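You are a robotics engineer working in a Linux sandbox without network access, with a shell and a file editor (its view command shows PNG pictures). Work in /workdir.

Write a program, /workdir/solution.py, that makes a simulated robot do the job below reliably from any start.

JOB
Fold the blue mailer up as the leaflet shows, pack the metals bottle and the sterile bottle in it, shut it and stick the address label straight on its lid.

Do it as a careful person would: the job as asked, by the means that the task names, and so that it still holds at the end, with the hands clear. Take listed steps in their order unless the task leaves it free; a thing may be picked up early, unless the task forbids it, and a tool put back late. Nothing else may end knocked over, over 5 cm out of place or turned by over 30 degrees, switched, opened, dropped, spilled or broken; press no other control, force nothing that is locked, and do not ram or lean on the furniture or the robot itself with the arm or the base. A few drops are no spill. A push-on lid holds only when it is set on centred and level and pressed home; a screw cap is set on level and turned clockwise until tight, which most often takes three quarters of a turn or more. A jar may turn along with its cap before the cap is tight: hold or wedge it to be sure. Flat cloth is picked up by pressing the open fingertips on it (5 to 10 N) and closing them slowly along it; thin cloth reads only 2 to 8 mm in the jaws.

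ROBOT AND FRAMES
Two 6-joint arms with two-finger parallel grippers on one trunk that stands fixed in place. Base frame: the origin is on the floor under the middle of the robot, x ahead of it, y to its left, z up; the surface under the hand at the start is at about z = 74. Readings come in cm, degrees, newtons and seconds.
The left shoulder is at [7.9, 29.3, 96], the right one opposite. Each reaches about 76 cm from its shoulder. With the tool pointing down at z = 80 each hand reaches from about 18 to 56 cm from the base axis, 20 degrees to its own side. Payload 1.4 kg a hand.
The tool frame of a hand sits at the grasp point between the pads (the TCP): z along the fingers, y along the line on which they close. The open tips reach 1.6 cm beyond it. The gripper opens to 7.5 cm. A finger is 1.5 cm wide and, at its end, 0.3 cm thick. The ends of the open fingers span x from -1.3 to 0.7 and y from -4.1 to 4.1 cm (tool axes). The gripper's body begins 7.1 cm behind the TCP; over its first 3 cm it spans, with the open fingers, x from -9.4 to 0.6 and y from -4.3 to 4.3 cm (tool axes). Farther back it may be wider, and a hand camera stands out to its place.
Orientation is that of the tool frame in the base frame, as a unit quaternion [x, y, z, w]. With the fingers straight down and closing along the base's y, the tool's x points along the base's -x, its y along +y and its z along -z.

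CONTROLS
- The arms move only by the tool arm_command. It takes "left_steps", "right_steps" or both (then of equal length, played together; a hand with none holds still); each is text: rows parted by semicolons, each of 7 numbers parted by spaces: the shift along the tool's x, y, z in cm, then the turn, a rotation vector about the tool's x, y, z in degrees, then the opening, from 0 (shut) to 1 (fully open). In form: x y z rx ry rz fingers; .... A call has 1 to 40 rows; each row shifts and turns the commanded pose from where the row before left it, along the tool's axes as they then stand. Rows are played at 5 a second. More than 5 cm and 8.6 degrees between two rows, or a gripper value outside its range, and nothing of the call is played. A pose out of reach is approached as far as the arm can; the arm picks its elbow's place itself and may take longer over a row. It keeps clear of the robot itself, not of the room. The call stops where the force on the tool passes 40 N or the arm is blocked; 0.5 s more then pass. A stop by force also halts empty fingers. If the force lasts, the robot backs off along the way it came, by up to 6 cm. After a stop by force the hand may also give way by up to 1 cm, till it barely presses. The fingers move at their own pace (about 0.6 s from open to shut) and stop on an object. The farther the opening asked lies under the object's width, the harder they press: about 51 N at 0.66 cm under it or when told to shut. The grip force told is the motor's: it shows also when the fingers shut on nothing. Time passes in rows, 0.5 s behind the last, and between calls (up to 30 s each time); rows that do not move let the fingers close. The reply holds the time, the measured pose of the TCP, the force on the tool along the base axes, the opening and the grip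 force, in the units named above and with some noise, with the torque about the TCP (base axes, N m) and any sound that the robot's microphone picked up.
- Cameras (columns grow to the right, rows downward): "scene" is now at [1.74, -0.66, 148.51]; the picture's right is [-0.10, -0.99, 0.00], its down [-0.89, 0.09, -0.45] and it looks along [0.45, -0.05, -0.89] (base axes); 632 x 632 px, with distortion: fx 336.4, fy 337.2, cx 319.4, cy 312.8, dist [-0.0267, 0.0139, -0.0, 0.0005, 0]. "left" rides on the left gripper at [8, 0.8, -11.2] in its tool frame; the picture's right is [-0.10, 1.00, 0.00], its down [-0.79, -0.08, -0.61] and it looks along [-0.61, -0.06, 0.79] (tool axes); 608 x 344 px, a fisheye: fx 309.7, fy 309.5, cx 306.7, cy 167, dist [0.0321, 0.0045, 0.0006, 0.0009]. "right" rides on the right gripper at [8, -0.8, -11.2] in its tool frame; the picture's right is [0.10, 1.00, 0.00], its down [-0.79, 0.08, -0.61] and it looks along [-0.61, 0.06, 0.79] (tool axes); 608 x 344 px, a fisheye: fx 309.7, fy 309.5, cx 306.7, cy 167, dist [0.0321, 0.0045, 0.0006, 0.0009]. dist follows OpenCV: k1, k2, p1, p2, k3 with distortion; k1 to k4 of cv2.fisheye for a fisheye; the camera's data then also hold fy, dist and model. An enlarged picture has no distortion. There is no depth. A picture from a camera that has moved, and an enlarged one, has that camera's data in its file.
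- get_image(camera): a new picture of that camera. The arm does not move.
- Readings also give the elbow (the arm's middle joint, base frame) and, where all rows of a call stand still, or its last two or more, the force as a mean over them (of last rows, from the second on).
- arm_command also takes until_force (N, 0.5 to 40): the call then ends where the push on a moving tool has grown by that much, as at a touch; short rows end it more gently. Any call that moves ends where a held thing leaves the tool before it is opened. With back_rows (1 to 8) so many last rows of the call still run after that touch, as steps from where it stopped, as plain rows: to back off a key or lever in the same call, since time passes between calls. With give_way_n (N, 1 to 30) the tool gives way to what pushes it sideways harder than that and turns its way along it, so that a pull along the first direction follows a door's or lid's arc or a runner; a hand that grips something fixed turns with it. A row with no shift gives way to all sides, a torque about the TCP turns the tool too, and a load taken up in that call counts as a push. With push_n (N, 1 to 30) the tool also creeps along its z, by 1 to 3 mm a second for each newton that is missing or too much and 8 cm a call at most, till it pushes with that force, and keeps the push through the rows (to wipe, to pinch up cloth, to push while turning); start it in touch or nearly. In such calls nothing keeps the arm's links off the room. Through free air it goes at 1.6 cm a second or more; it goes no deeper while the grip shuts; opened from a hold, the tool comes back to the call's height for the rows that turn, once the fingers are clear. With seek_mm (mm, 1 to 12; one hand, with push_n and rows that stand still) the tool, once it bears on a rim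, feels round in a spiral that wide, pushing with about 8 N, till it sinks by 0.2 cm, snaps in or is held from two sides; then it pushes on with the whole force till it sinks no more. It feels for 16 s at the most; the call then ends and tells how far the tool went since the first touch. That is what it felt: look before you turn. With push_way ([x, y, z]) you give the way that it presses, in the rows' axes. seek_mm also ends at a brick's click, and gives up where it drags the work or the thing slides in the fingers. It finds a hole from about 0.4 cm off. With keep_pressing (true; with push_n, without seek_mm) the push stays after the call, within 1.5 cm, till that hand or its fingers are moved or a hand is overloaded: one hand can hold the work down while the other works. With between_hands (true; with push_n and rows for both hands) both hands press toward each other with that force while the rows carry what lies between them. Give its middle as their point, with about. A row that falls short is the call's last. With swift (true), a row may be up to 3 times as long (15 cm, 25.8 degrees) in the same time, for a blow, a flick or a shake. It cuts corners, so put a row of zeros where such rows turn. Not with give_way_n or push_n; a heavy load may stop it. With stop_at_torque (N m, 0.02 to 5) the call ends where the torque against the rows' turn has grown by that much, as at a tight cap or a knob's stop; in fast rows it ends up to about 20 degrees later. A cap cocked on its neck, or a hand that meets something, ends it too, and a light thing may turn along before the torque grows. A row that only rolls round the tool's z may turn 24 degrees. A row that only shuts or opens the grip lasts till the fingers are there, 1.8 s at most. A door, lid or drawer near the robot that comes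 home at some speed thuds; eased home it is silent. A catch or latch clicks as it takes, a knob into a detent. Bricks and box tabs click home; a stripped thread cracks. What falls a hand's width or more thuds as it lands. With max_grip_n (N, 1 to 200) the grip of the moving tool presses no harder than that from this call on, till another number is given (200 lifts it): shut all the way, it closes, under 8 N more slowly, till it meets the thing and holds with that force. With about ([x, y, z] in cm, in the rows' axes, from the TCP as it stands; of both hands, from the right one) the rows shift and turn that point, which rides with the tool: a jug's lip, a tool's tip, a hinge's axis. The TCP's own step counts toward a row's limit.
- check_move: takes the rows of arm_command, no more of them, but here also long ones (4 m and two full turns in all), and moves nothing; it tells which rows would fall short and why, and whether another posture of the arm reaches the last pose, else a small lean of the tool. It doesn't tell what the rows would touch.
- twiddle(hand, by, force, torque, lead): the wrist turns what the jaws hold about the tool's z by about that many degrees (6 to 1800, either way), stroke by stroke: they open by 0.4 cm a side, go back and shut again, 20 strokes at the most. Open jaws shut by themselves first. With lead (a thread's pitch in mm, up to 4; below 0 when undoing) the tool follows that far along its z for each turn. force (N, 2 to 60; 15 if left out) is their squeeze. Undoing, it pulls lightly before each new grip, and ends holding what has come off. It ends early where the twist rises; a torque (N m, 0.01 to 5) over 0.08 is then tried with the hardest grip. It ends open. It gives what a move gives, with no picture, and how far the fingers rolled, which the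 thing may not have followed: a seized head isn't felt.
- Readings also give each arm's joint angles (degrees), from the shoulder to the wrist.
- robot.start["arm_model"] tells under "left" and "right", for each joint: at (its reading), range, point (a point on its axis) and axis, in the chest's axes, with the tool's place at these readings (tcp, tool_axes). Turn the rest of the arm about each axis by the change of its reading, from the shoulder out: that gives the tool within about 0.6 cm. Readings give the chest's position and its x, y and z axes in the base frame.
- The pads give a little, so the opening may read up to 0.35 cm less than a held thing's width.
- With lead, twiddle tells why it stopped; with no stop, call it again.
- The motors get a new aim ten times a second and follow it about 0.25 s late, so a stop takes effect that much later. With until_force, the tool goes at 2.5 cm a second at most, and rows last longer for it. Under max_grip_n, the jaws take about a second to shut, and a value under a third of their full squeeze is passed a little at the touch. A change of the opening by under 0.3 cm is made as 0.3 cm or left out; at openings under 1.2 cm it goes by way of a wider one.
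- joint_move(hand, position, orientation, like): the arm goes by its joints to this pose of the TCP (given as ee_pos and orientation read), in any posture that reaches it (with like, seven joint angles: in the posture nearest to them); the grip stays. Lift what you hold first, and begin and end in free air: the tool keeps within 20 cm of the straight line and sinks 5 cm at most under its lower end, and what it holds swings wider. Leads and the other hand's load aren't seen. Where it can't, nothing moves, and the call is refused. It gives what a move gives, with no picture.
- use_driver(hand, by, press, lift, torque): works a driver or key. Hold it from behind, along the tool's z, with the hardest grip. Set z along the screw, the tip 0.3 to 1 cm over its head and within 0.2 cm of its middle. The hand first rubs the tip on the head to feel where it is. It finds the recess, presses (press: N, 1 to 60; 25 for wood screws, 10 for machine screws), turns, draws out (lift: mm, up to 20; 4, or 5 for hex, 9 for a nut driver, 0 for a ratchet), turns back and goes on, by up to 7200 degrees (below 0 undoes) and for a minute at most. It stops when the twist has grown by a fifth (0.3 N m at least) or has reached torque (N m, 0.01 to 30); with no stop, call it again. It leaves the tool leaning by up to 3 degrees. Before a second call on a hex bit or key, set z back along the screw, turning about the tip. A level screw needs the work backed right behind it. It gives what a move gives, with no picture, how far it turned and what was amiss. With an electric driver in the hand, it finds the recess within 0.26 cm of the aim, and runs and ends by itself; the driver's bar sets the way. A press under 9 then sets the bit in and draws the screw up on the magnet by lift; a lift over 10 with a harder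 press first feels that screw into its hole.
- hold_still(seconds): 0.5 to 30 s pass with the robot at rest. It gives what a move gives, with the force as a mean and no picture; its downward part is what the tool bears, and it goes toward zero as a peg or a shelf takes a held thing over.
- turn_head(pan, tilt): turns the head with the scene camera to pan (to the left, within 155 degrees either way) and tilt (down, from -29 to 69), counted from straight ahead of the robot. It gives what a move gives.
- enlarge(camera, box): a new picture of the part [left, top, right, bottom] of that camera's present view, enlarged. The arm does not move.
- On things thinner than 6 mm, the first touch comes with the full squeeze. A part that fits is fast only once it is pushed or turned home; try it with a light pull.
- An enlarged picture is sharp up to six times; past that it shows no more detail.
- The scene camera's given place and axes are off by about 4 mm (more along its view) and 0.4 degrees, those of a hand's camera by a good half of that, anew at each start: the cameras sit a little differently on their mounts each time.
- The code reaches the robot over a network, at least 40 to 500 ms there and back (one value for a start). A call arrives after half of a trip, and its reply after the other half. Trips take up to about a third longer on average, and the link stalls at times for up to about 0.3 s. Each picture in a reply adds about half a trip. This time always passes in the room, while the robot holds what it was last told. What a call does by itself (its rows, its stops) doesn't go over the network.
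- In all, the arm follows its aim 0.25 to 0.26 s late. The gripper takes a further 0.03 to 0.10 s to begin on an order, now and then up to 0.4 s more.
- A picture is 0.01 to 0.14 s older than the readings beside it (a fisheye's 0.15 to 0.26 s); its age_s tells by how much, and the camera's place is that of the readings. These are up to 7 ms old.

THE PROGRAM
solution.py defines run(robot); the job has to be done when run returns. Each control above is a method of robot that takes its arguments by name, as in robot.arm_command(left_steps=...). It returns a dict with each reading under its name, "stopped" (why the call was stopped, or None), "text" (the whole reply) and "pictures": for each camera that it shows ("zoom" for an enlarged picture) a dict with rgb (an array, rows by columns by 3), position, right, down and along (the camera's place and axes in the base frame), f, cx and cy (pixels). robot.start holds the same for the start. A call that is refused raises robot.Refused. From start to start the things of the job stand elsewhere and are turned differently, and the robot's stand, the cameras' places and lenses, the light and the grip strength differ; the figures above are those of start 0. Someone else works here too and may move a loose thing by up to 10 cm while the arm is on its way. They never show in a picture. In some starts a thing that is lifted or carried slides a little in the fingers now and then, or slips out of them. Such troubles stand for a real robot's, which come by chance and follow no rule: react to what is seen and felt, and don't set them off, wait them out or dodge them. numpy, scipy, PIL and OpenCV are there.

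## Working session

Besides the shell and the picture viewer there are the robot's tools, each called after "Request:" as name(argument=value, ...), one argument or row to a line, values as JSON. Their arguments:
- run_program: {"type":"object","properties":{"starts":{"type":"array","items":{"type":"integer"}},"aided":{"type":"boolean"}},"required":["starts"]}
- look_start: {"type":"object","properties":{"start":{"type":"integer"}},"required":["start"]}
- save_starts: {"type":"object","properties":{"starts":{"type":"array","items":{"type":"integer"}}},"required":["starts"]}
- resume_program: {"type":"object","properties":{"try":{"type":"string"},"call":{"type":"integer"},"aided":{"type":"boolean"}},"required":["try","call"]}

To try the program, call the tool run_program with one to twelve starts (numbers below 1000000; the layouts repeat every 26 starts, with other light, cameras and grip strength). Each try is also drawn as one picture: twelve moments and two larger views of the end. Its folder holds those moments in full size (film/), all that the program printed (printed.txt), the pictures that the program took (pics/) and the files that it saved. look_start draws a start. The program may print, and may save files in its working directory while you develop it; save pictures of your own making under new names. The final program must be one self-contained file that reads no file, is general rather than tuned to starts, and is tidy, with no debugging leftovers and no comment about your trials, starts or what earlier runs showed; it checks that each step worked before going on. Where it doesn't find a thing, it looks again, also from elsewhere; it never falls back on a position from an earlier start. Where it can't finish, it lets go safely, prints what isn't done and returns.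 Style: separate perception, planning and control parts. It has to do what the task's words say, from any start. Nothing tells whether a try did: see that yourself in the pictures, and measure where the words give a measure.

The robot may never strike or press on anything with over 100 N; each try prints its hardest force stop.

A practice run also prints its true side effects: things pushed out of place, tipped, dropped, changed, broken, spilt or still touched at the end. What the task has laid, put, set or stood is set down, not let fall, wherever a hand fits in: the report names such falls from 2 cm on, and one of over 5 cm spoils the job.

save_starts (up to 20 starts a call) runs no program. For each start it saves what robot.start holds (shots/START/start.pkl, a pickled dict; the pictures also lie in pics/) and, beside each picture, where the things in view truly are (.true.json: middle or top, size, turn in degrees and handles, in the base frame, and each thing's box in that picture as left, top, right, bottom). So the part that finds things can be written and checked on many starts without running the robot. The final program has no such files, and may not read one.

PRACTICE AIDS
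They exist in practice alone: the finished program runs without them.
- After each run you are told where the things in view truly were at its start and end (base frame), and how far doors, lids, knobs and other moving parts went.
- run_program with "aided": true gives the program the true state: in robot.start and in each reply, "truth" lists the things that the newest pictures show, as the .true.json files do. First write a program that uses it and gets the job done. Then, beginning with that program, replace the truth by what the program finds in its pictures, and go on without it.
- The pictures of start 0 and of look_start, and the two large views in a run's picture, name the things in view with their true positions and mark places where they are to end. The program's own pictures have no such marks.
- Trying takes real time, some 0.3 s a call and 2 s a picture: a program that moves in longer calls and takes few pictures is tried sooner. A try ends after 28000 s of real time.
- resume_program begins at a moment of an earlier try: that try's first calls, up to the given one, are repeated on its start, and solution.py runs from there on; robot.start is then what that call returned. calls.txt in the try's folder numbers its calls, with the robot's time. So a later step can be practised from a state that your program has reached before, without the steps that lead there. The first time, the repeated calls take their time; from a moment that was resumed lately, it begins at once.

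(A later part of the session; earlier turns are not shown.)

```bash
cd /workdir && cat p/40_control.py p/50_job.py
```

```text
# ======================================================================================================
# Control
# ======================================================================================================

class Stopped(Trouble):
    """The robot stopped a move; the hands that moved no longer press."""


class Arm:
    """One arm: where it truly is, where it is aimed, and the commands that take it there.

    The joints are soft and stick, so each is commanded beyond its goal by its dead band, in the way that it
    moves, and further by the angle that makes the wanted push. The dead band grows with the joint's load.
    """

    STIFFNESS = np.array([80, 80, 80, 10, 10, 10.0])
    BAND_PER_LOAD = np.array([.12, .12, .12, .5, .8, .8])
    TRIM_LIMIT = np.array([1.2, 1.5, 1.5, 5, 5, 3])

    def __init__(self, start, hand):
        self.hand, self.chain, self.errors = hand, Chain(start, hand), Errors()
        self.bands = {1: np.array([.45, .1, .12, .5, .65, .75]), -1: -np.array([.45, .48, .4, .7, .88, .82])}
        self.lessons = {1: np.ones(6), -1: np.ones(6)}
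        self.sense, self.travel, self.band, self.trim, self.torque = np.zeros((5, 6))
        self.read(start)
        self.command, self.goal, self.sent = self.q.copy(), self.q.copy(), self.reading
        self.aim = self.actual.but(gap=min(JAW, self.gap))

    def read(self, reply):
        def value(name):
            return reply[f'{self.hand}_{name}']

        self.reading = np.array(value('ee_pos')), Rotation.from_quat(value('orientation')).as_matrix()
        self.q = self.chain.solve(*self.reading, np.array(value('joint angles'))[Chain.USED])[0]
        self.gap, self.grip, self.force = value('opening'), value('finger_force'), np.array(value('wrist_force'))

    def slack(self, q, sense):
        return self.errors.slack(self.chain.load(q) - self.torque, sense)

    @property
    def actual(self):
        p, r = self.chain.pose(self.q + self.slack(self.q, self.sense))
        return Aim(p + TIP * r[:, 2] + self.errors.base, r, self.gap)

    def believe(self, errors):
        self.errors = errors
        self.aim = self.actual.but(gap=self.aim.gap)
        self.goal = self.q.copy()

    def commands(self, way):
        """The pose to command for each aim of a way."""
        poses, turned_at = [], self.goal if self.trim.any() else self.q
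        self.travel = np.zeros(6)
        for aim in way:
            _, axes, jac = self.chain.jacobian(self.goal)
            self.torque = jac.T @ np.r_[aim.push, aim.twist + np.cross(TIP * axes[:, 2], aim.push)] / 100
            slack = self.slack(self.goal, self.sense / 2)
            self.goal = self.chain.solve(aim.tcp - self.errors.base, aim.axes, self.goal + slack)[0] - slack
            step = self.goal - turned_at
            moves = np.abs(step) > 0.06
            sense = np.where(moves, np.sign(step), self.sense)
            self.travel = self.travel * (sense == self.sense) + np.abs(step) * moves
            self.sense, turned_at = sense, np.where(moves, self.goal, turned_at)
            self.band = (self.bands[1] * (sense > 0) + self.bands[-1] * (sense < 0)
                         + sense * self.BAND_PER_LOAD * np.abs(self.chain.load(self.goal) - self.torque))
            command = (self.goal + self.band - self.errors.backlash * sense / 2 + self.trim
                       + np.degrees(self.torque / self.STIFFNESS))
            self.command = np.clip(command, self.chain.limits[:, 0] + 0.3, self.chain.limits[:, 1] - 0.3)
            poses.append((*self.chain.pose(self.command), aim.gap))
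        self.aim = way[-1]
        return poses

    def learn_bands(self, q_before):
        """After a move through free air, the lag of each joint that moved is its dead band."""
        moved = (self.travel > 0.8) & (np.abs(self.q - q_before) > 0.5)
        for sense, band in self.bands.items():
            taught = moved & (self.sense == sense)
            self.lessons[sense] = np.minimum(self.lessons[sense] + taught, 8)
            band += np.clip(self.command - self.q - self.band, -0.6, 0.6) * taught / self.lessons[sense]

    def take_up_lag(self, gain=0.8):
        """Adds what the joints lag behind their goal to the commands that follow."""
        lag = self.goal - self.errors.backlash * self.sense / 2 - self.q
        self.trim = np.clip(self.trim + gain * lag, -self.TRIM_LIMIT, self.TRIM_LIMIT)

    def lost_track(self):
        return np.abs(self.command - self.q - self.band).max() > 3.0

    def way(self, aims, speed, turn, rows):
        """One aim a row from the present aim through the given ones, easing out at the end."""
        way, last = [self.aim], self.aim
        for aim in aims:
            aim = within_reach(self.chain, aim.with_gap(last.gap) if aim.gap is None else aim)
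            count = rows or int(np.ceil(max(np.linalg.norm(aim.tcp - last.tcp) / speed,
                                            np.linalg.norm(rotvec_of(last.axes.T @ aim.axes)) / turn,
                                            np.linalg.norm(aim.push - last.push) / 4, 1) - 1e-6))
            way += [last.toward(aim, (i + 1) / count) for i in range(count)]
            last = aim
        before = Aim(way[-2].tip, way[-2].axes, last.gap, last.push, last.twist)
        size = max(np.linalg.norm(last.tcp - before.tcp) / 0.35, np.linalg.norm(rotvec_of(before.axes.T @ last.axes)))
        parts = (.5, .8, .93) if size > 3 else (.6, .88) if size > 1.5 else ()
        return way[1:-1] + [before.toward(last, part) for part in parts] + [last]


class Body:
    """The robot's two arms and cameras."""

    FULL_GRIP = 200

    def __init__(self, robot):
        self.robot = robot
        self.arms = {hand: Arm(robot.start, hand) for hand in HANDS}
        self.reply = robot.start
        self.head_error = np.zeros(6)
        self.head_picture = None

    def call(self, control, **arguments):
        self.reply = getattr(self.robot, control)(**arguments)
        if 'left_ee_pos' in self.reply:
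            for arm in self.arms.values():
                arm.read(self.reply)
        return self.reply

    def turn_head(self, pan, tilt):
        self.call('turn_head', pan=pan, tilt=tilt)
        return self.overview()

    def overview(self):
        self.head_picture = self.call('get_image', camera='scene')['pictures']['scene']
        return View(self.head_picture, self.head_error)

    def zoom(self, centre, half):
        """An enlarged picture of the head camera that shows so many cm to each side of a point."""
        whole = View(self.head_picture, self.head_error)
        size = np.array(whole.rgb.shape[1::-1])
        side = min(size.min(), int(2 * half * whole.focal[0] / ((centre - whole.pose[0]) @ whole.pose[1][:, 2])))
        corner = np.clip(whole.project(centre) - side / 2, 0, size - side).astype(int)
        reply = self.call('enlarge', camera='scene', box=[*corner.tolist(), *(corner + side).tolist()])
        return View(reply['pictures']['zoom'], self.head_error)

    def hand_view(self, hand):
        self.call('hold_still', seconds=0.5)
        return View(self.call('get_image', camera=hand)['pictures'][hand])

    def heard(self, sound):
        """How often the sound was heard during the last call."""
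        return sum(line.count(sound) for line in self.reply['text'].splitlines() if line.startswith('heard'))

    def move(self, aims, speed=2.0, turn=5.0, rows=None, grip=FULL_GRIP, free=False, trimmed=False):
        """Takes each hand through its aims; speed and turn are per row."""
        before = {hand: self.arms[hand].q.copy() for hand in aims}
        for hand in aims:
            self.arms[hand].trim *= trimmed
        poses = {hand: self.arms[hand].commands(self.arms[hand].way(way if isinstance(way, list) else [way],
                                                                    speed, turn, rows))
                 for hand, way in aims.items()}
        self._play(self._in_step(poses), grip)
        if free:
            for hand in aims:
                arm = self.arms[hand]
                if arm.lost_track():
                    self.reset(hand)
                else:
                    arm.learn_bands(before[hand])

    def follow(self, hand, aims, lead=2, **options):
        """Takes a hand along aims against a load, never aiming far ahead of where it has got to.

        Gives the number of the aim that was reached.
        """
        arm, reached, aimed = self.arms[hand], 0, -1
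        tips = np.array([aim.tip for aim in aims])
        for _ in range(len(aims) // lead + 6):
            aimed, first = min(max(aimed, reached + lead), len(aims) - 1), aimed + 1
            self.move({hand: aims[min(first, aimed):aimed + 1]}, trimmed=True, **options)
            reached = int(np.linalg.norm(tips - arm.actual.tip, axis=1).argmin())
            self.watch(hand, aimed, reached)
            if reached == len(aims) - 1:
                break
            if reached > aimed:
                arm.trim /= 2
            else:
                arm.take_up_lag()
        return reached

    def reset(self, hand):
        """Commands the arm's present pose outright, so that the robot's aim is known again."""
        arm = self.arms[hand]
        pose = arm.reading
        try:
            self.call('joint_move', hand=hand, position=pose[0].tolist(),
                      orientation=Rotation.from_matrix(pose[1]).as_quat().tolist())
        except self.robot.Refused:
            pose = arm.chain.pose(arm.q + arm.band)
        arm.sent, arm.command = pose, arm.chain.solve(*pose, arm.q)[0]
        arm.believe(arm.errors)

    def _in_step(self, poses):
        """The hands' poses as lists of equal length, with steps that are too long divided."""
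        rows, last = {hand: [] for hand in poses}, {hand: self.arms[hand].sent for hand in poses}
        for i in range(max(map(len, poses.values()))):
            goal = {hand: way[min(i, len(way) - 1)] for hand, way in poses.items()}
            turn = {hand: rotvec_of(last[hand][1].T @ goal[hand][1]) for hand in poses}
            count = 1 + int(max(max(np.linalg.norm(goal[hand][0] - last[hand][0]) / 4.8,
                                    np.linalg.norm(turn[hand]) / 8.3) for hand in poses))
            for hand in poses:
                (p, r), (end, _, gap) = last[hand][:2], goal[hand]
                rows[hand] += [(p + (end - p) * k / count, r @ turn_of(turn[hand] * k / count), gap)
                               for k in range(1, count + 1)]
            last = goal
        return rows

    def _play(self, rows, grip):
        for first in range(0, max(map(len, rows.values())), 40):
            steps = {}
            for hand, way in rows.items():
                arm, text = self.arms[hand], []
                for p, r, gap in way[first:first + 40]:
                    at, axes = arm.sent
                    numbers = [*axes.T @ (p - at), *rotvec_of(axes.T @ r), np.clip(gap / JAW, 0, 1)]
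                    text.append(' '.join(f'{number:.4f}' for number in numbers))
                    arm.sent = p, r
                steps[hand + '_steps'] = ';'.join(text)
            stopped = self.call('arm_command', max_grip_n=grip, **steps)['stopped']
            if stopped:
                pushes = {hand: arm.aim.push for hand, arm in self.arms.items() if hand not in rows}
                for arm in self.arms.values():
                    arm.sent, arm.command = arm.reading, arm.q.copy()
                    arm.believe(arm.errors)
                for hand, push in pushes.items():
                    if push.any():
                        self.move({hand: self.arms[hand].aim.but(push=push)})
                raise Stopped(stopped)


# ======================================================================================================
# The job
# ======================================================================================================

class Job:
    def __init__(self, body):
        self.body = body
        self.mailer = Mailer(42, 3, -90)
        self.things = []

    def travel(self, hand, aim):
        """A move through free air, round whatever is in the way."""
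        arm, other = self.body.arms[hand], self.body.arms[OTHER[hand]]
        around = Surroundings(arm.chain, hand, self.mailer, other.chain, other.aim, self.things)
        aim = within_reach(arm.chain, aim.with_gap(arm.aim.gap) if aim.gap is None else aim)
        route, lack = around.route(arm.aim.but(), aim)
        if lack > 0: print('LACK', hand, round(lack, 1), self.mailer.local(aim.tip).round(), round(around.clearance(arm.aim), 1), round(around.clearance(aim), 1))
        self.body.move({hand: route}, speed=3.5, turn=7.5, free=True)

    def rest(self, *hands):
        for hand in hands:
            self.travel(hand, rest_aim(hand))

    def park(self, *hands):
        for hand in hands:
            self.travel(hand, park_aim(hand))

    def look(self, ranges=None):
        """Brings the mailer's model up to date; ranges gives the angles that creases may now have."""
        centre = self.mailer.cloud()
        view = self.body.zoom((centre.min(0) + centre.max(0)) / 2, 27)
        self.mailer, overlap = MailerFinder(view).fit(self.mailer, ranges or {})
        return view, overlap

    def find_blank(self):
        self.park(*HANDS)
        self.mailer = MailerFinder(self.body.turn_head(0, 62)).search(self.mailer, 30, 180)
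        view, _ = self.look()
        self.body.head_error = fit_head(view, self.mailer)
        view.pose = view.corrected(self.body.head_error)
        self.mailer = MailerFinder(view).refine(self.mailer, {})

    def calibrate(self, hand):
        arm, sightings = self.body.arms[hand], []
        for aim in sighting_aims(self.mailer, hand):
            self.travel(hand, aim)
            sighting = Sighting(self.body.hand_view(hand), arm)
            if sighting.match(self.mailer, arm.errors):
                sightings.append(sighting)
        errors, misfits = fit_arm(self.mailer, sightings)
        print(hand, np.round(misfits, 1), *errors.values[:24].reshape(4, 6), errors.base)
        arm.believe(errors)
        self.park(hand)

    def pin(self, hand, u, v, gap, lean, heading=0, force=18):
        aim = pin_aim(self.mailer, hand, u, v, gap, lean, heading)
        self.travel(hand, aim.but(12 * Z))
        self.body.move({hand: aim.but(Z)}, free=True)
        self.body.move({hand: [aim, aim.but(push=-force * Z)]}, speed=0.5)
        for _ in range(2):
            arm = self.body.arms[hand]
            self.body.move({hand: arm.actual.but(gap=gap, push=-force * Z)}, rows=2)

    def unpin(self, hand):
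        aim = self.body.arms[hand].aim
        self.body.move({hand: [aim.but(), aim.but(12 * Z)]})

    def slide(self, path, edge):
        body = self.body
        hand, aims = sliding_stroke({hand: arm.chain for hand, arm in body.arms.items()}, path, edge)
        self.travel(hand, aims[0].but(10 * Z))
        body.move({hand: aims[0].but(Z)}, free=True)
        body.move({hand: [aims[0], aims[0].but(push=-9 * Z)]}, speed=0.4)
        body.move({hand: dragging(aims, 9)}, speed=1, turn=4)
        body.move({hand: [aims[-1], aims[-1].but(10 * Z)]})
        return hand

    def way(self, *direction):
        """A direction on the mailer, in the base frame."""
        return self.mailer.axes @ np.array(direction, float)

    def press_down(self, hand, aim, force):
        """Stands the fingertips on the card at an aim and keeps pressing."""
        body = self.body
        self.travel(hand, aim.but(7 * Z))
        body.move({hand: aim.but(Z)}, free=True)
        body.move({hand: [aim, aim.but(push=-force * Z)]}, speed=0.5)
        for _ in range(2):
            body.move({hand: body.arms[hand].actual.but(gap=aim.gap, push=-force * Z)}, rows=2)

    def pin_base(self, hand, force=24):
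        self.press_down(hand, base_pin(self.mailer, hand), force)

    def unpin_base(self, hand):
        aim = self.body.arms[hand].aim
        self.body.move({hand: [aim.but(), aim.but(7 * Z)]})

    def recentre(self, hand, goal):
        self.pin_base(hand, 12)
        aims = [base_pin(pose, hand) for pose in straight_path(self.mailer, goal, wrap(goal.yaw - self.mailer.yaw))]
        self.body.move({hand: dragging(aims, 12)}, speed=0.8, turn=3)
        self.mailer = self.mailer.moved(*goal.origin[:2], goal.yaw)

    def touch_off(self, hand, aim):
        """How much higher the fingertips are read than they are, felt on the table under an aim."""
        low = aim.but(Z * (TABLE + standoff(aim.axes, Z) - aim.tip[2]))
        self.body.move({hand: [low, low.but(-0.4 * Z, push=-3 * Z)]}, speed=0.4)
        excess = self.body.arms[hand].actual.tip[2] - low.tip[2]
        self.body.move({hand: [aim.but((excess + 0.6) * Z), aim.but(excess * Z)]}, speed=0.4)
        return excess

    def fold_ear(self, hand, ear):
        body, side, name = self.body, SIDE[hand], f'{hand} {ear}'
        keys = keys_in_reach(body.arms[hand].chain, self.mailer, hand, name, EAR_KEYS[ear])
        forth, back = sweep(self.mailer, hand, name, keys)
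        outside = forth[0].but(self.way(side * 4, 0, 2))
        self.travel(hand, outside.but(self.way(side * 3, 0, 8)))
        body.move({hand: outside}, free=True)
        body.follow(hand, forth, lead=3, speed=1.2)
        body.move({hand: back}, speed=1.5)
        body.move({hand: [back[-1].but(self.way(side * 3, 0, 2)), back[-1].but(self.way(side * 8, 0, 9))]})

    def prise(self, hand, flap, behind, press, grip, top, stop=0.5):
        body, plan = self.body, Prising(self.mailer, hand, flap, behind)
        arm, width, snug = body.arms[hand], plan.width - stop, plan.span - 0.9
        self.travel(hand, plan.aim(-1, 0.6, 8))
        body.move({hand: plan.aim(-1, 0.6, 1)}, free=True)
        body.move({hand: [plan.aim(-1, 0.6), plan.aim(-1, 0.6, 0, 8, None, 0.4)]}, speed=0.3)
        body.move({hand: [plan.aim(-1, 0, 0, 8, snug, 0.4)] * 3
                   + [plan.aim(-1, 0, 0, force, snug, 3 / force) for force in np.linspace(8, press, 4)]}, rows=1, grip=grip)
        body.move({hand: [plan.aim(-1, -0.3, 0, press, width, 3 / press)] * 2
                   + [plan.aim(tilt, -0.3, 0, press, width, max(0, 0.1 - tilt / 20)) for tilt in range(1, top + 1, 3)]},
                  rows=1, grip=grip)
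        rest = 0.45 * top
        body.move({hand: [plan.aim(tilt, -0.3, 0, press, width, 0) for tilt in np.arange(top - 2, rest, -3)]
                   + [plan.aim(rest, -0.3, 0, press / 2, width, 0)]}, rows=1, grip=grip)
        width = min(JAW, arm.gap + 1.4)
        body.move({hand: plan.aim(rest, -0.3, 0, 0, width)}, rows=4)
        body.move({hand: [plan.aim(rest, -0.3, 2, 0, width), plan.aim(10, 0, 8, 0, width)]})

    def roll_side(self, hand):
        body, other, wall = self.body, OTHER[hand], SideWall(self.mailer, hand)
        arm, out = body.arms[hand], self.way(SIDE[hand], 0, 0)
        curl = wall.curl()
        outside = curl[0].but(2 * out)
        self.travel(hand, outside.but(4 * Z))
        body.move({hand: outside.but(Z)}, free=True)
        excess = self.touch_off(hand, outside)
        print('excess', excess)
        body.follow(hand, [aim.but(excess * Z, push=aim.push) for aim in curl], lead=4, speed=1.2)
        double = wall.double()
        body.move({hand: double[0]}, rows=8)
        self.note('open')
        body.move({hand: double[1:4]}, speed=0.7, grip=10)
        self.note('up')
        body.move({hand: double[4:]}, speed=0.6, grip=10)
        body.move({hand: double[-1].with_gap(0)}, rows=5, grip=7)
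        self.note('double')
        body.move({hand: wall.mount()}, speed=0.6)
        self.note('held')
        self.mailer = self.mailer.folded({hand + ' outer': 90, hand + ' top': 70, hand + ' inner': 65})
        on_top = arm.actual.but(gap=arm.aim.gap)
        self.unpin_base(other)
        pinch = wall.pinch()
        self.travel(other, pinch[0].but(self.way(0, -1, 2)))
        body.move({other: pinch[:4]}, speed=0.7)
        self.note('led')
        body.move({hand: on_top.but(0.3 * out + 0.6 * Z)}, rows=3)
        self.note('eased')
        body.move({other: pinch[4:]}, speed=0.5, grip=9)
        body.move({other: pinch[-1].with_gap(0)}, rows=4, grip=9)
        self.note('home')
        clicks = 0
        for force in (12, 20, 26, 31):
            body.move({hand: on_top.but(push=-force * Z)}, rows=4)
            clicks += body.heard('click')
            self.note(f'pressed {force}')
            if clicks >= 2:
                break
        body.move({hand: on_top.but(push=-6 * Z), other: pinch[-1].with_gap(3.6)}, rows=5)
        body.move({other: body.arms[other].aim.but(-9 * pinch[-1].axes[:, 2])})
        body.move({hand: [on_top.but(0.3 * Z), on_top.but(out + 1.5 * Z), on_top.but(7 * out + 5 * Z)]})
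```

```bash
cd /workdir && cat p/20_perception.py dev.py b.sh exp/i2.py exp/j1.py near.py off.py sheet.py
```

```text
# ======================================================================================================
# Perception
# ======================================================================================================

class View:
    """A picture and the camera that took it."""

    BLUE = 0.21

    def __init__(self, picture, mount_error=np.zeros(6)):
        self.rgb = picture['rgb']
        self.focal = np.array([picture['f'], picture.get('fy', picture['f'])])
        self.centre = np.array([picture['cx'], picture['cy']])
        self.model, self.dist = picture.get('model'), picture.get('dist')
        axes = np.column_stack([picture['right'], picture['down'], picture['along']])
        self.given = np.array(picture['position'], float), Rotation.from_matrix(axes).as_matrix()
        self.pose = self.corrected(mount_error)
        self.smooth = cv2.GaussianBlur(self.rgb.astype(np.float32), (0, 0), 1.0)
        red, _, blue = self.smooth.transpose(2, 0, 1)
        self.blueness = (blue - red) / (blue + red + 12)
        self.brightness = self.smooth.mean(2)

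    def corrected(self, error):
        """The camera's pose after a shift and a turn along its own axes."""
        position, axes = self.given
        return position + axes @ error[:3], axes @ turn_of(error[3:])

    def project(self, points, pose=None):
        position, axes = pose or self.pose
        local = (np.asarray(points, float) - position) @ axes
        across, depth, k = local[..., :2], local[..., 2:], self.dist
        if self.model == 'fisheye':
            radius = np.linalg.norm(across, axis=-1, keepdims=True) + 1e-9
            angle = np.arctan2(radius, depth)
            flat = across / radius * angle * np.polyval([*k[3::-1], 1], angle ** 2)
        else:
            flat = across / np.maximum(depth, 1e-3)
            if self.model:
                square = np.minimum((flat ** 2).sum(-1, keepdims=True), 4)
                tangential = np.array([k[3], k[2]])
                flat = (flat * (np.polyval([k[4], k[1], k[0], 1], square) + 2 * (flat @ tangential)[..., None])
                        + tangential * square)
        return flat * self.focal + self.centre

    @staticmethod
    def sample(image, pixels, outside=np.nan):
        return map_coordinates(image, [pixels[..., 1], pixels[..., 0]], order=1, cval=outside)

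    def from_above(self, corner, size, step, height=TABLE):
        """The picture on a level plane, indexed by x and y, and the point that each of its pixels shows."""
        x, y = np.meshgrid(*(corner[i] + np.arange(0, size[i], step) for i in (0, 1)), indexing='ij')
        points = np.dstack([x, y, np.full_like(x, height)])
        return cv2.remap(self.smooth, self.project(points).astype(np.float32), None, cv2.INTER_LINEAR), points


class Rim:
    """The points on the mailer's outlines that a camera sees, and the way out of the card at each."""

    STEP = 0.5

    def __init__(self, view, mailer, pose=None, names=PANELS):
        self.view, self.pose = view, pose or view.pose
        parts = [(name, *self._outline(name)) for name in names]
        self.names = np.concatenate([[name] * len(flat) for name, flat, _, _ in parts])
        self.flat, along, self.cut = (np.concatenate([part[i] for part in parts]) for i in (1, 2, 3))
        points = self.points(mailer)
        pixels = view.project(points, self.pose)
        tangent = view.project(self.points(mailer, self.flat + 0.05 * along), self.pose) - pixels
        self.length = np.linalg.norm(tangent, axis=1) + 1e-9
        normal = tangent[:, ::-1] * (1, -1) / self.length[:, None]
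        beyond = self.points(mailer, self.flat + 0.3 * along[:, ::-1] * (1, -1))
        self.normal = normal * np.sign(((view.project(beyond, self.pose) - pixels) * normal).sum(1))[:, None]
        self.length /= np.median(self.length)
        self.pixels = pixels
        inside = np.all((pixels > 3) & (pixels < np.array(view.rgb.shape[1::-1]) - 4), axis=1)
        nearer = mailer.first_hit(self.pose[0], points) < 1 - 0.25 / np.linalg.norm(points - self.pose[0], axis=1)
        self.on_silhouette = np.isinf(mailer.first_hit(self.pose[0], beyond))
        self.keep(inside & ~nearer & (self.length > 0.25))

    @staticmethod
    @functools.cache
    def _outline(name):
        """Points round a flat panel, anticlockwise, with the outline's direction and whether it is a cut edge."""
        corners = np.array(PANELS[name][3], float)
        corners = corners[::int(np.sign(cv2.contourArea(corners.astype(np.float32), oriented=True)))]
        points, along = [], []
        for a, b in zip(corners, np.roll(corners, -1, 0)):
            count = int(np.linalg.norm(b - a) / Rim.STEP)
            points += [a + (b - a) * (i + 0.5) / count for i in range(count)]
            along += [unit(b - a)] * count
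        points, along = np.array(points).reshape(-1, 2), np.array(along).reshape(-1, 2)
        neighbour = panel_at(points + 0.12 * along[:, ::-1] * (1, -1))
        joined = [i for i, other in enumerate(PANELS) if name == PANELS[other][0] or other == PANELS[name][0]]
        return points, along, ~np.isin(neighbour, joined)

    def keep(self, chosen):
        for field in ('names', 'flat', 'cut', 'length', 'normal', 'pixels', 'on_silhouette'):
            setattr(self, field, getattr(self, field)[chosen])

    def points(self, mailer, flat=None):
        """The points in the base frame, each on that face of the card which is turned to the camera."""
        flat = self.flat if flat is None else flat
        points = np.empty((len(flat), 3))
        for name in set(self.names):
            own = self.names == name
            normal = mailer.axes @ mailer.normal(name)
            points[own] = mailer.placed(name, flat[own])
            points[own] += normal * CARD / 2 * np.sign(normal @ (self.pose[0] - points[own][0]))
        return points

    def match_silhouette(self, reach):
        """Keeps the points of the silhouette near which the blue ends in the picture, and notes where."""
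        self.keep(self.on_silhouette)
        offsets = np.arange(-reach - 3, reach + 3.01, 0.5)
        lines = self.pixels[:, None] + self.normal[:, None] * offsets[:, None]
        blue, bright = (View.sample(image, lines) for image in (self.view.blueness, self.view.brightness))
        fall = np.nan_to_num(blue[:, 4:-8] - blue[:, 8:-4])
        rows, best = np.arange(len(lines)), np.clip(fall.argmax(1), 1, fall.shape[1] - 2)
        before, peak, after = (fall[rows, best + i] for i in (-1, 0, 1))
        fraction = np.clip((before - after) / np.minimum(2 * (before - 2 * peak + after), -1e-6), -1, 1)
        self.pixels = self.pixels + self.normal * (offsets[best + 6] + fraction / 2)[:, None]
        found = ((peak > 0.08) & (blue[rows, best] > View.BLUE) & (blue[rows, best + 12] < View.BLUE)
                 & (bright[rows, best + 12] > bright[rows, best]))
        self.keep(found)
        return found.mean() if len(found) else 0.0

    def misfit(self, points, pose):
        """How many pixels each point lies outside its match."""
        return ((self.view.project(points, pose) - self.pixels) * self.normal).sum(1)


def robust(misfits, scale=1.0):
    """Residuals whose squares grow only slowly for outliers."""
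    return np.sign(misfits) * np.sqrt(np.log1p((misfits / scale) ** 2))


class MailerFinder:
    """Fits the mailer's place and its crease angles to one picture of the head camera."""

    def __init__(self, view):
        self.view = view
        self.shrink = 1.0
        self.blue = self.mask = None
        logs = np.log(view.smooth + 8)
        self.gradient = [np.dstack([cv2.Sobel(logs, -1, *order, scale=1 / 8) for order in ((1, 0), (0, 1))])]

    def _prepare(self, mailer, cell, anywhere=False):
        """Makes a small picture of the blue patches at the mailer, with pixels of about that many cm."""
        distance = np.linalg.norm(mailer.origin - self.view.pose[0])
        self.shrink = min(1.0, distance / self.view.focal[0] / cell)
        blue = cv2.morphologyEx((self.view.blueness > View.BLUE).astype(np.uint8), cv2.MORPH_OPEN, np.ones((3, 3)))
        outlines, _ = cv2.findContours(cv2.morphologyEx(blue, cv2.MORPH_CLOSE, np.ones((5, 5))), cv2.RETR_EXTERNAL,
                                       cv2.CHAIN_APPROX_SIMPLE)
        drawn = cv2.convexHull(self.view.project(mailer.cloud()).astype(np.int32))
        patches = [line for line in outlines if cv2.contourArea(line) > 15 * (self.view.focal[0] / distance) ** 2
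                   and (anywhere or cv2.intersectConvexConvex(drawn, cv2.convexHull(line))[0] > cv2.contourArea(line) / 4)]
        blue = cv2.drawContours(0 * blue, patches, -1, 1, -1)
        self.blue = cv2.resize(blue.astype(np.float32), None, fx=self.shrink, fy=self.shrink, interpolation=cv2.INTER_AREA)

    def silhouette(self, mailer):
        picture = np.zeros(self.blue.shape, np.uint8)
        for name in PANELS:
            corners = (self.view.project(mailer.outline(name)) + 0.5) * self.shrink - 0.5
            cv2.fillPoly(picture, [np.round(corners * 16).astype(np.int32)], 1, shift=4)
        return picture.astype(np.float32)

    def overlap(self, mailer):
        drawn = self.silhouette(mailer)
        return np.minimum(drawn, self.blue).sum() / max(1.0, np.maximum(drawn, self.blue).sum())

    def _shifted_onto_blue(self, mailer, reach):
        pad = int(reach * self.shrink * self.view.focal[0] / np.linalg.norm(mailer.origin - self.view.pose[0])) + 1
        fits = cv2.matchTemplate(np.pad(self.blue, pad), self.silhouette(mailer), cv2.TM_CCORR)
        shift = (np.array(cv2.minMaxLoc(fits)[3]) - pad) / self.shrink
        pixels = self.view.project(mailer.origin + np.array([0 * X, X, Y]))
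        move = np.linalg.solve((pixels[1:] - pixels[0]).T, shift)
        return mailer.moved(*(mailer.origin[:2] + move), mailer.yaw)

    def search(self, guess, reach, turn):
        """The place within that reach and turn of a guess where the mailer covers the blue best."""
        self._prepare(guess, 0.6, anywhere=True)
        turned = [guess.moved(*guess.origin[:2], guess.yaw + change) for change in np.arange(-turn, turn + 1, 6)]
        found = [self._shifted_onto_blue(self._shifted_onto_blue(mailer, reach), 3) for mailer in turned]
        return max(found, key=self.overlap)

    def _edge_support(self, mailer, names):
        """How well the cut edges of some panels lie on edges of the picture, in cm of length."""
        rim = Rim(self.view, mailer, names=names)
        rim.keep(rim.cut)
        spots = rim.pixels[:, None] + rim.normal[:, None] * np.arange(-2, 2.1)[:, None]
        columns, rows = np.round(spots).astype(int).transpose(2, 0, 1)
        gradient = self.gradient[0][rows, columns].reshape(*rows.shape, 2, 3)
        across = np.linalg.norm(np.einsum('nkic,ni->nkc', gradient, rim.normal), axis=2)
        strength = across ** 3 / ((gradient ** 2).sum((2, 3)) + 1e-9)
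        return ((np.clip(strength.max(1, initial=0) / 0.06, 0, 1) - 0.4) * np.minimum(rim.length, 1)).sum() * Rim.STEP

    def scan(self, mailer, name, angles):
        """The mailer with that one of the angles at a crease which explains the picture best."""
        carried = [other for other in PANELS if name in lineage(other)]
        area = (np.linalg.norm(mailer.origin - self.view.pose[0]) / self.view.focal[0] / self.shrink) ** 2

        def worth(state):
            wrong = np.abs(self.silhouette(state) - self.blue).sum() * area
            return self._edge_support(state, carried) - wrong - abs(state.angles[name] - mailer.angles[name]) / 100

        return max((mailer.folded({name: angle}) for angle in angles), key=worth)

    def refine(self, mailer, spreads, reaches=(8, 4, 3)):
        """Moves the silhouette onto the picture's; spreads tells which creases may turn, and about how far."""
        names, first = list(spreads), mailer
        spread = np.array([5, 5, 20, *spreads.values()], float)

        def state(values):
            return Mailer(*(first.origin[:2] + values[:2]), first.yaw + values[2],
                          first.angles | {name: first.angles[name] + change for name, change in zip(names, values[3:])})

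        values = np.zeros(len(spread))
        for reach in reaches:
            rim = Rim(self.view, state(values))
            rim.match_silhouette(reach)
            values = least_squares(lambda v: np.r_[robust(rim.misfit(rim.points(state(v)), None), reach / 3), v / spread],
                                   values, x_scale=spread, max_nfev=6).x
        return state(values)

    def fit(self, guess, ranges):
        """The mailer as the picture shows it, and how well it fits; ranges gives the angles that creases may have."""
        def scanned(mailer, step):
            self._prepare(mailer, 0.2)
            for name, (low, high) in ranges.items():
                mailer = self.scan(mailer, name, np.r_[mailer.angles[name], np.arange(low, high + 1, step)])
            return mailer

        spreads = {name: 3.0 for name, angle in guess.angles.items() if angle} | dict.fromkeys(ranges, 8.0)
        self._prepare(guess, 0.2)
        mailer = self.refine(scanned(guess, 6), spreads)
        if self.overlap(mailer) < 0.95:
            moved = self.refine(scanned(self.search(guess, 14, 60), 6), spreads)
            mailer = max(mailer, moved, key=self.overlap)
        mailer = self.refine(scanned(mailer, 3), spreads)
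        return mailer, self.overlap(mailer)


class Sighting:
    """A hand camera's picture of the flat blank, with the state of the arm that held the camera."""

    def __init__(self, view, arm):
        self.view, self.hand, self.chain = view, arm.hand, arm.chain
        self.q, self.sense, self.load = arm.q.copy(), arm.sense.copy(), arm.chain.load(arm.q)
        (tcp, axes), (position, camera) = arm.reading, view.given
        self.mount = (position - tcp) @ axes, axes.T @ camera
        self.rim = None

    def camera(self, errors):
        tcp, axes = self.chain.pose(self.q + errors.slack(self.load, self.sense))
        return tcp + errors.base + axes @ (self.mount[0] + errors.shift), axes @ errors.turn @ self.mount[1]

    def match(self, blank, errors):
        """Finds the blank's outline in the picture; tells whether that worked."""
        position, axes = self.camera(errors)

        def pose(change):
            return position + change[:3], axes @ turn_of(change[3:])

        rim = Rim(self.view, blank, (position, axes))
        rim.keep(rim.on_silhouette)
        if len(rim.names) < 40:
            return False
        points = rim.points(blank)
        blue = cv2.GaussianBlur((self.view.blueness > View.BLUE).astype(np.float32), (0, 0), 4)

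        def contrast(change):
            pixels = self.view.project(points, pose(change))
            return np.nansum(View.sample(blue, pixels - 6 * rim.normal) - View.sample(blue, pixels + 6 * rim.normal))

        change = max((np.array([0, 0, 0, *turn]) for turn in itertools.product(range(-9, 10), range(-9, 10), (-5, 0, 5))),
                     key=contrast)
        for reach in (16, 10, 6, 3):
            rim = Rim(self.view, blank, pose(change))
            share = rim.match_silhouette(reach)
            points = rim.points(blank)
            change = least_squares(lambda c: np.r_[robust(rim.misfit(points, pose(c)), reach / 4), c / (1, 1, 1, 6, 6, 6)],
                                   change).x
        self.rim = rim
        return len(points) >= 40 and share > 0.45 and np.median(np.abs(rim.misfit(points, pose(change)))) < 0.7


def fit_arm(blank, sightings):
    """The arm's errors that fit its pictures of the flat blank best, and each picture's misfit in pixels."""
    points = [sighting.rim.points(blank) for sighting in sightings]

    def misfits(values):
        errors = Errors(values)
        return [sighting.rim.misfit(seen, sighting.camera(errors)) for sighting, seen in zip(sightings, points)]

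    values = Errors.USUAL
    for scale in (20.0, 5.0, 1.5):
        values = least_squares(lambda v: np.r_[robust(np.concatenate(misfits(v)), scale) / 3, (v - Errors.USUAL) / Errors.SPREAD],
                               values, x_scale=Errors.SPREAD, max_nfev=10).x
    return Errors(values), [np.median(np.abs(misfit)) for misfit in misfits(values)]


def fit_head(view, blank):
    """The head camera's error on its mount, as the known shape of the flat blank shows it."""
    spread = np.array([.35, .35, .6, .35, .35, .35, 2, 2, 3])
    rim = Rim(view, blank)
    rim.match_silhouette(5)
    places = blank.local(rim.points(blank))

    def misfit(values):
        mailer = blank.moved(*(np.r_[blank.origin[:2], blank.yaw] + values[6:]))
        return np.r_[robust(rim.misfit(mailer.world(places), view.corrected(values[:6])), 1.5) / 3, values / spread]

    return least_squares(misfit, np.zeros(9), x_scale=spread).x[:6]


# ---- dev harness ----
np.set_printoptions(precision=2, suppress=True, linewidth=170)
CAL={(20, 'left'): [0.049, -0.164, 0.856, 3.987, 0.327, 1.537, 0.0, 0.123, 0.195, 0.55, 0.769, 0.0, -0.161, -0.111, 0.017, -0.058, -0.026, -0.068, 0.139, 0.061, -0.032, -0.033, -0.211, -0.032, 1.984, 0.177, -0.288], (20, 'right'): [0.238, -0.906, 0.843, -1.847, 1.358, 1.761, -0.0, 0.12, 0.192, 0.399, 0.836, 0.0, -0.151, -0.079, -0.02, -0.051, -0.039, -0.076, 0.154, 0.201, -0.061, -0.196, -0.009, -0.053, -0.749, 0.021, -0.284], (13, 'left'): [-0.264, -0.039, 0.633, 0.039, 1.301, 2.408, 0.0, 0.129, 0.201, 0.545, 0.768, 0.0, -0.148, -0.092, -0.018, -0.052, -0.028, -0.08, -0.149, 0.017, 0.089, 0.007, -0.339, -0.033, 0.07, -0.126, -0.193], (13, 'right'): [-0.509, -0.483, 1.525, -2.913, -2.028, 3.896, -0.0, 0.128, 0.198, 0.51, 0.778, 0.0, -0.164, -0.08, -0.034, -0.048, -0.017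, -0.082, 0.169, -0.003, -0.05, -0.001, 0.123, 0.036, -0.656, -0.7, 0.067]}
NAMES={'front wall':'front','back wall':'back','lid':'lid','tuck flap':'tuck'}
for _h in HANDS: NAMES|={_h+' front ear':_h+' front ear',_h+' back ear':_h+' back ear',_h+' outer wall':_h+' outer',_h+' wall top':_h+' top',_h+' inner wall':_h+' inner',_h+' lid wing':_h+' wing'}
import re
class DevBody(Body):
    chk=False
    def __init__(s,robot):
        Body.__init__(s,robot); s.truth={}; s.n=0; s.note(robot.start)
    def note(s,r):
        for t in r.get('truth',[]): t['n']=s.n; s.truth[t['name'].replace('blue mailer ','')]=t
    def call(s,c,**a):
        if c=='arm_command' and s.chk:
            t=s.robot.check_move(**{k:v for k,v in a.items() if k.endswith('steps')})['text']; s.n+=1
            if 'fall short' in t: print('SHORT',s.n,re.sub(r'row [\d, ]+ \(','(',t)[:150])
        r=Body.call(s,c,**a); s.n+=1; s.note(r)
        if r.get('stopped'): print('STOP',s.n,r['stopped'][:150])
        if 'click' in r.get('text','') or 'thud' in r.get('text',''): print('SOUND',s.n,[l for l in r['text'].split('\n') if 'click' in l or 'thud' in l][0][:100])
        return r
    def reset(s,h):
        a=s.arms[h]; print('RESET',s.n,h,(a.command-a.q-a.band).round(1)); Body.reset(s,h)
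    def true(s):
        m=s.truth['blue mailer']
        return Mailer(*m['centre'][:2],m['yaw'],{NAMES[k]:t['now'] for k,t in s.truth.items() if k in NAMES})
    def say(s,tag,*only):
        m=s.truth['blue mailer']; ab=lambda k:''.join(w[0] for w in k.split()).upper() if ' ' in k else k
        print(tag,'#%d'%s.n,m['centre'],m['yaw'],m['tilt'],' '.join('%s=%.0f%s'%(ab(NAMES[k]),t['now'],'' if t['n']==s.n else '?') for k,t in sorted(s.truth.items()) if k in NAMES and abs(t['now'])>1.5 and (not only or any(o in NAMES[k] for o in only))))
    only=(); every=1; wn=0; ref=None
    def watch(s,hand,aimed,reached):
        s.wn+=1
        if s.wn%s.every: return
        a=s.arms[hand]; m=s.true(); o=s.arms[OTHER[hand]]
        t='%d/%d e%s F%s'%(reached,aimed,((a.actual.tip-a.aim.tip)@m.axes).round(1),a.force.round(0))
        if s.ref is not None: t+=' pin%s%.0f'%((o.actual.tip-s.ref.tip)[:2].round(1),rotvec_of(o.actual.axes@s.ref.axes.T)[2])
        s.say(t,*s.only)

import pickle,json,time
class DevJob(Job):
    on=(); quiet=False; data=[]
    def look(s,ranges=None,tag=''):
        g=s.mailer; t0=time.process_time(); v,ov=Job.look(s,ranges); b=s.body; T=b.true(); m=s.mailer
        stale={NAMES[k] for k,t in b.truth.items() if k in NAMES and t['n']!=b.n}
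        pickle.dump(dict(pic=b.reply['pictures']['zoom'],he=b.head_error,guess=(*g.origin[:2],g.yaw,g.angles),ranges=ranges,true=(*T.origin[:2],T.yaw,T.angles),stale=stale),open('look%03d.pkl'%b.n,'wb'))
        ab=lambda k:''.join(w[0] for w in k.split()).upper() if ' ' in k else k
        print('%s#%d (%.1f %.1f %.0f)d%s%+.0f ov%.2f'%(tag,b.n,*m.origin[:2],wrap(m.yaw),(m.origin-T.origin)[:2].round(1),wrap(m.yaw-T.yaw),ov),' '.join('%s=%.0f%s%s'%(ab(k),T.angles[k],'?'*(k in stale),'(%.0f)'%m.angles[k] if abs(m.angles[k]-T.angles[k])>4 else '') for k in PANELS if abs(m.angles[k]-T.angles[k])>4 or (k in (ranges or {}) and abs(T.angles[k])>1.5)))
        s.save(); return v,ov
    def save(s):
        b=s.body; m=s.mailer
        json.dump(dict(E={h:a.errors.values.tolist() for h,a in b.arms.items()},bands={h:[a.bands[1].tolist(),a.bands[-1].tolist()] for h,a in b.arms.items()},he=b.head_error.tolist(),m=[*m.origin[:2],m.yaw,m.angles],x=s.extra()),open('state%03d.json'%b.n,'w'))
    def extra(s): return {}
    def load(s,S):
        b=s.body; b.head_error=np.array(S['he']); s.mailer=Mailer(*S['m'])
        for h,a in b.arms.items(): a.believe(Errors(S['E'][h])); a.bands={1:np.array(S['bands'][h][0]),-1:np.array(S['bands'][h][1])}
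    def note(s,t):
        m=s.mailer; b=s.body; b.say(t+''.join(' %s%s%.1f F%s'%(h[0].upper(),m.local(a.actual.tip).round(1),a.gap,(a.force@m.axes).round(0)) for h,a in b.arms.items() if a.actual.tip[2]<89.5),*s.on)
def resume(robot,start=20,S=None):
    b=DevBody(robot); j=DevJob(b)
    if S: j.load(S)
    else:
        for h in HANDS: b.arms[h].believe(Errors(CAL[start,h]))
        b.head_error=np.array([.16,.03,-.16,.01,.2,-.07])
    for h in HANDS: Body.reset(b,h)
    b.turn_head(0,62)
    if not S: j.mailer=b.true()
    return b,j
def near(chain,hand,aim,m,other=None,deep=2.5):
    res=[]; balls=arm_balls(chain,aim,hand); gap=aim.gap or 0
    sets=[(k,m.placed(k,P),0) for k,P in SCATTER.items()]
    if other: ob=arm_balls(other[0],other[1],OTHER[hand]); sets+=[('other',gripper_points(other[1].with_gap(other[1].gap or 0)),0),('otherarm',ob[:,:3],ob[:,3])]
    for k,P,r in sets:
        x,y,z=((P-aim.tip)@aim.axes).T; d=-z; y=abs(y); t=np.maximum(.22+.177*d,.75+.387*(d-3))
        f=np.max([x-.6,(-.6-.93*d-x)*.73,-9.4-x,gap/2-y,(y-gap/2-t)*.95,deep-d,d-8.7],0)-r; f=np.where(d>deep,f,9)
        b=np.max([x-.6,-9.4-x,y-4.5,8.7-d,d-12],0)-r; D=cdist(balls[:,:3],P)-r-balls[:,3:]
        res+=[(f.min(),'finger/'+k),(b.min(),'body/'+k),(D.min(),('cam' if D.min(1).argmin() in(3,4,5) else 'arm')+'/'+k)]
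    G=gripper_points(aim.with_gap(gap))[6:]; res+=[(G[:,2].min()-TABLE,'table'),((balls[:,2]-balls[:,3]).min()-TABLE,'arm/table')]
    r=min(res); return '%.1f %s j%.0f'%(r[0],r[1].replace('left ','L').replace('right ','R'),room(chain,aim))
def check(b,**ways):
    args={}
    for h,way in ways.items():
        p,R=b.arms[h].sent; rows=[]
        for aim in way:
            c=aim.tcp-b.arms[h].errors.base; a=b.arms[h]; q=a.chain.closed_form(c,aim.axes)[0]; c,A=a.chain.pose(q-a.slack(q,0))
            rows.append(' '.join('%.3f'%x for x in [*(R.T@(c-p)),*rotvec_of(R.T@A),(aim.gap or 0)/7.5])); p,R=c,A
        args[h+'_steps']=';'.join(rows)
    t=b.robot.check_move(**args)['text']
    return re.sub(r'\s+',' ',t)[:130] if 'fall short' in t else 'ok'
def gap2(b,L,R):
    A=arm_balls(b.arms['left'].chain,L,'left'); B=arm_balls(b.arms['right'].chain,R,'right'); A=np.vstack([A,np.c_[gripper_points(L),np.zeros(30)]]); B=np.vstack([B,np.c_[gripper_points(R),np.zeros(30)]])
    D=cdist(A[:,:3],B[:,:3])-A[:,3:]-B[:,3]; return '%.1f%s g%.1f'%(D[:19,:19].min(),tuple(map(int,np.unravel_index(D[:19,:19].argmin(),(19,19)))),D.min())
#!/bin/bash
cat p/[0-9]*.py dev.py "$@" > solution.py; python3 -m py_compile solution.py; date
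SIDES=lambda h:{h+' outer':(0,95),h+' top':(0,100),h+' inner':(0,100)}
def run(robot):
    b,j=resume(robot); j.mailer=Mailer(39.7,.6,-95,{'back':88,'front':88,'right outer':90,'right top':96,'right inner':83,'right back ear':90,'right front ear':90,'left back ear':85,'left front ear':85})
    b.chk=True; b.move({'right':b.arms['right'].aim.but(j.way(0,-3,10))}); j.rest('right'); W={'left wing':(-30,30),'right wing':(-30,30),'left back ear':(-30,100),'left front ear':(-30,100)}; j.look(W)
    for k in range(2):
        try: j.prise('left','inner',1.2,20,12,32,.9)
        except Stopped:
            b.move({'left':b.arms['left'].aim.with_gap(7.5)},rows=3)
        j.rest('left'); j.look({'left inner':(0,24)},'prised')
        if j.mailer.angles['left inner']+j.mailer.angles['left top']>7: break
    j.pin_base('right')
    j.on=('left in','left out','left top'); b.every=99; j.roll_side('left'); j.rest('left','right'); j.mailer=j.mailer.folded({'left outer':90,'left top':96,'left inner':83}); j.look(W|SIDES('left'),'end')
def run(robot):
    b=DevBody(robot); j=DevJob(b); j.find_blank(); print(b.head_error); j.look()
    for h in HANDS: j.calibrate(h); j.look()
def near(chain,hand,aim,m,other=None,deep=2.5):
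    res=[]; balls=arm_balls(chain,aim,hand); gap=aim.gap or 0
    sets=[(k,m.placed(k,P),0) for k,P in SCATTER.items()]
    if other: ob=arm_balls(other[0],other[1],OTHER[hand]); sets+=[('other',gripper_points(other[1].with_gap(other[1].gap or 0)),0),('otherarm',ob[:,:3],ob[:,3])]
    for k,P,r in sets:
        x,y,z=((P-aim.tip)@aim.axes).T; d=-z; y=abs(y); t=np.maximum(.22+.177*d,.75+.387*(d-3))
        f=np.max([x-.6,(-.6-.93*d-x)*.73,-9.4-x,gap/2-y,(y-gap/2-t)*.95,deep-d,d-8.7],0)-r; f=np.where(d>deep,f,9)
        b=np.max([x-.6,-9.4-x,y-4.5,8.7-d,d-12],0)-r; D=cdist(balls[:,:3],P)-r-balls[:,3:]
        res+=[(f.min(),'finger/'+k),(b.min(),'body/'+k),(D.min(),('cam' if D.min(1).argmin() in(3,4,5) else 'arm')+'/'+k)]
    G=gripper_points(aim.with_gap(gap))[6:]; res+=[(G[:,2].min()-TABLE,'table'),((balls[:,2]-balls[:,3]).min()-TABLE,'arm/table')]
    r=min(res); return '%.1f %s j%.0f'%(r[0],r[1].replace('left ','L').replace('right ','R'),room(chain,aim))
import glob,pickle,time
exec(''.join(open(f).read() for f in sorted(glob.glob('p/[0-9]*.py'))))
np.set_printoptions(precision=1,suppress=True,linewidth=170)
ST=pickle.load(open('shots/20/start.pkl','rb')); CH={h:Chain(ST,h) for h in HANDS}
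import json
def mtrue(s):
    T={}
    for f in glob.glob(f'shots/{s}/pics/*.true.json'):
        for t in json.load(open(f))['things']: T[t['name'][12:]]=t
    loc={'back wall':(0,7.82),'front wall':(0,-7.74),'lid':(0,15.5),'tuck flap':(0,22.86)}
    for n,g in(('left',-1),('right',1)):
        for k,(u,v) in {'back ear':(11.63,7.65),'front ear':(11.63,-7.64),'inner wall':(17.51,0),'outer wall':(12.08,0),'wall top':(14.83,0),'lid wing':(10.6,15.68)}.items(): loc[n+' '+k]=(g*u,v)
    ks=[k for k in loc if k in T and T[k]['name'].startswith('blue')]
    A=np.array([loc[k] for k in ks]); B=np.array([T[k]['centre'][:2] for k in ks]); a=(A-A.mean(0))@[1,1j]; b=(B-B.mean(0))@[1,1j]
    yaw=np.degrees(np.angle((b*a.conj()).sum())); M=rot(Z,yaw); return Mailer(*(B.mean(0)-M[:2,:2]@A.mean(0)),yaw)
def pic(f):
    d=json.load(open(f[:-4]+'.json')); d['rgb']=cv2.imread(f)[:,:,::-1].copy(); return d
def draw(v,m,pose=None,w=None):
    im=(255*(v.rgb[:,:,::-1]/255.)**.7).astype(np.uint8).copy(); r=Rim(v,m,pose)
    for p,s,c in zip(r.pixels,r.on_silhouette,r.cut): cv2.circle(im,tuple((p*16).astype(int).tolist()),16,(0,255,0) if s else (0,0,255) if c else (0,200,200),-1,cv2.LINE_AA,4)
    return im if w is None else cv2.resize(im,(w,im.shape[0]*w//im.shape[1]),interpolation=cv2.INTER_AREA)
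def sheet(ims,cols,f='v/s.png'):
    h=max(i.shape[0] for i in ims); ims=[np.pad(i,((0,h-i.shape[0]),(0,0),(0,0))) for i in ims]; ims+=[0*ims[0]]*(-len(ims)%cols)
    cv2.imwrite(f,np.vstack([np.hstack(ims[i:i+cols]) for i in range(0,len(ims),cols)]))
import sys,glob,cv2,numpy as np
# sheet.py [run|-] pattern cols width [from to]
run=sys.argv[1]
run=sorted(glob.glob('runs/*'))[-1] if run=='-' else sorted(glob.glob(f'runs/{run}*'))[0]
pat=sys.argv[2]; cols=int(sys.argv[3]); w=int(sys.argv[4])
fs=[f for f in sorted(glob.glob(run+'/pics/*.png')) if any(p in f.split('/')[-1] for p in pat.split(','))] if pat!='film' else sorted(glob.glob(run+'/film/*.png'))
if len(sys.argv)>5: fs=fs[int(sys.argv[5]):(int(sys.argv[6]) if len(sys.argv)>6 else None)]
ims=[]
for f in fs:
    im=cv2.imread(f); im=cv2.resize(im,(w,int(im.shape[0]*w/im.shape[1])),interpolation=cv2.INTER_AREA)
    im=(255*(im/255.)**0.7).astype(np.uint8)
    cv2.putText(im,f.split('/')[-1][:-4],(3,16),0,0.5,(0,255,255),1); ims.append(im)
rows=[]
for i in range(0,len(ims),cols):
    r=ims[i:i+cols]; h=max(x.shape[0] for x in r)
    r=[np.pad(x,((0,h-x.shape[0]),(0,0),(0,0))) for x in r]+[np.zeros((h,w,3),np.uint8)]*(cols-len(r)); rows.append(np.hstack(r))
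cv2.imwrite('v/s.png',np.vstack(rows)); print(run,len(fs))
```

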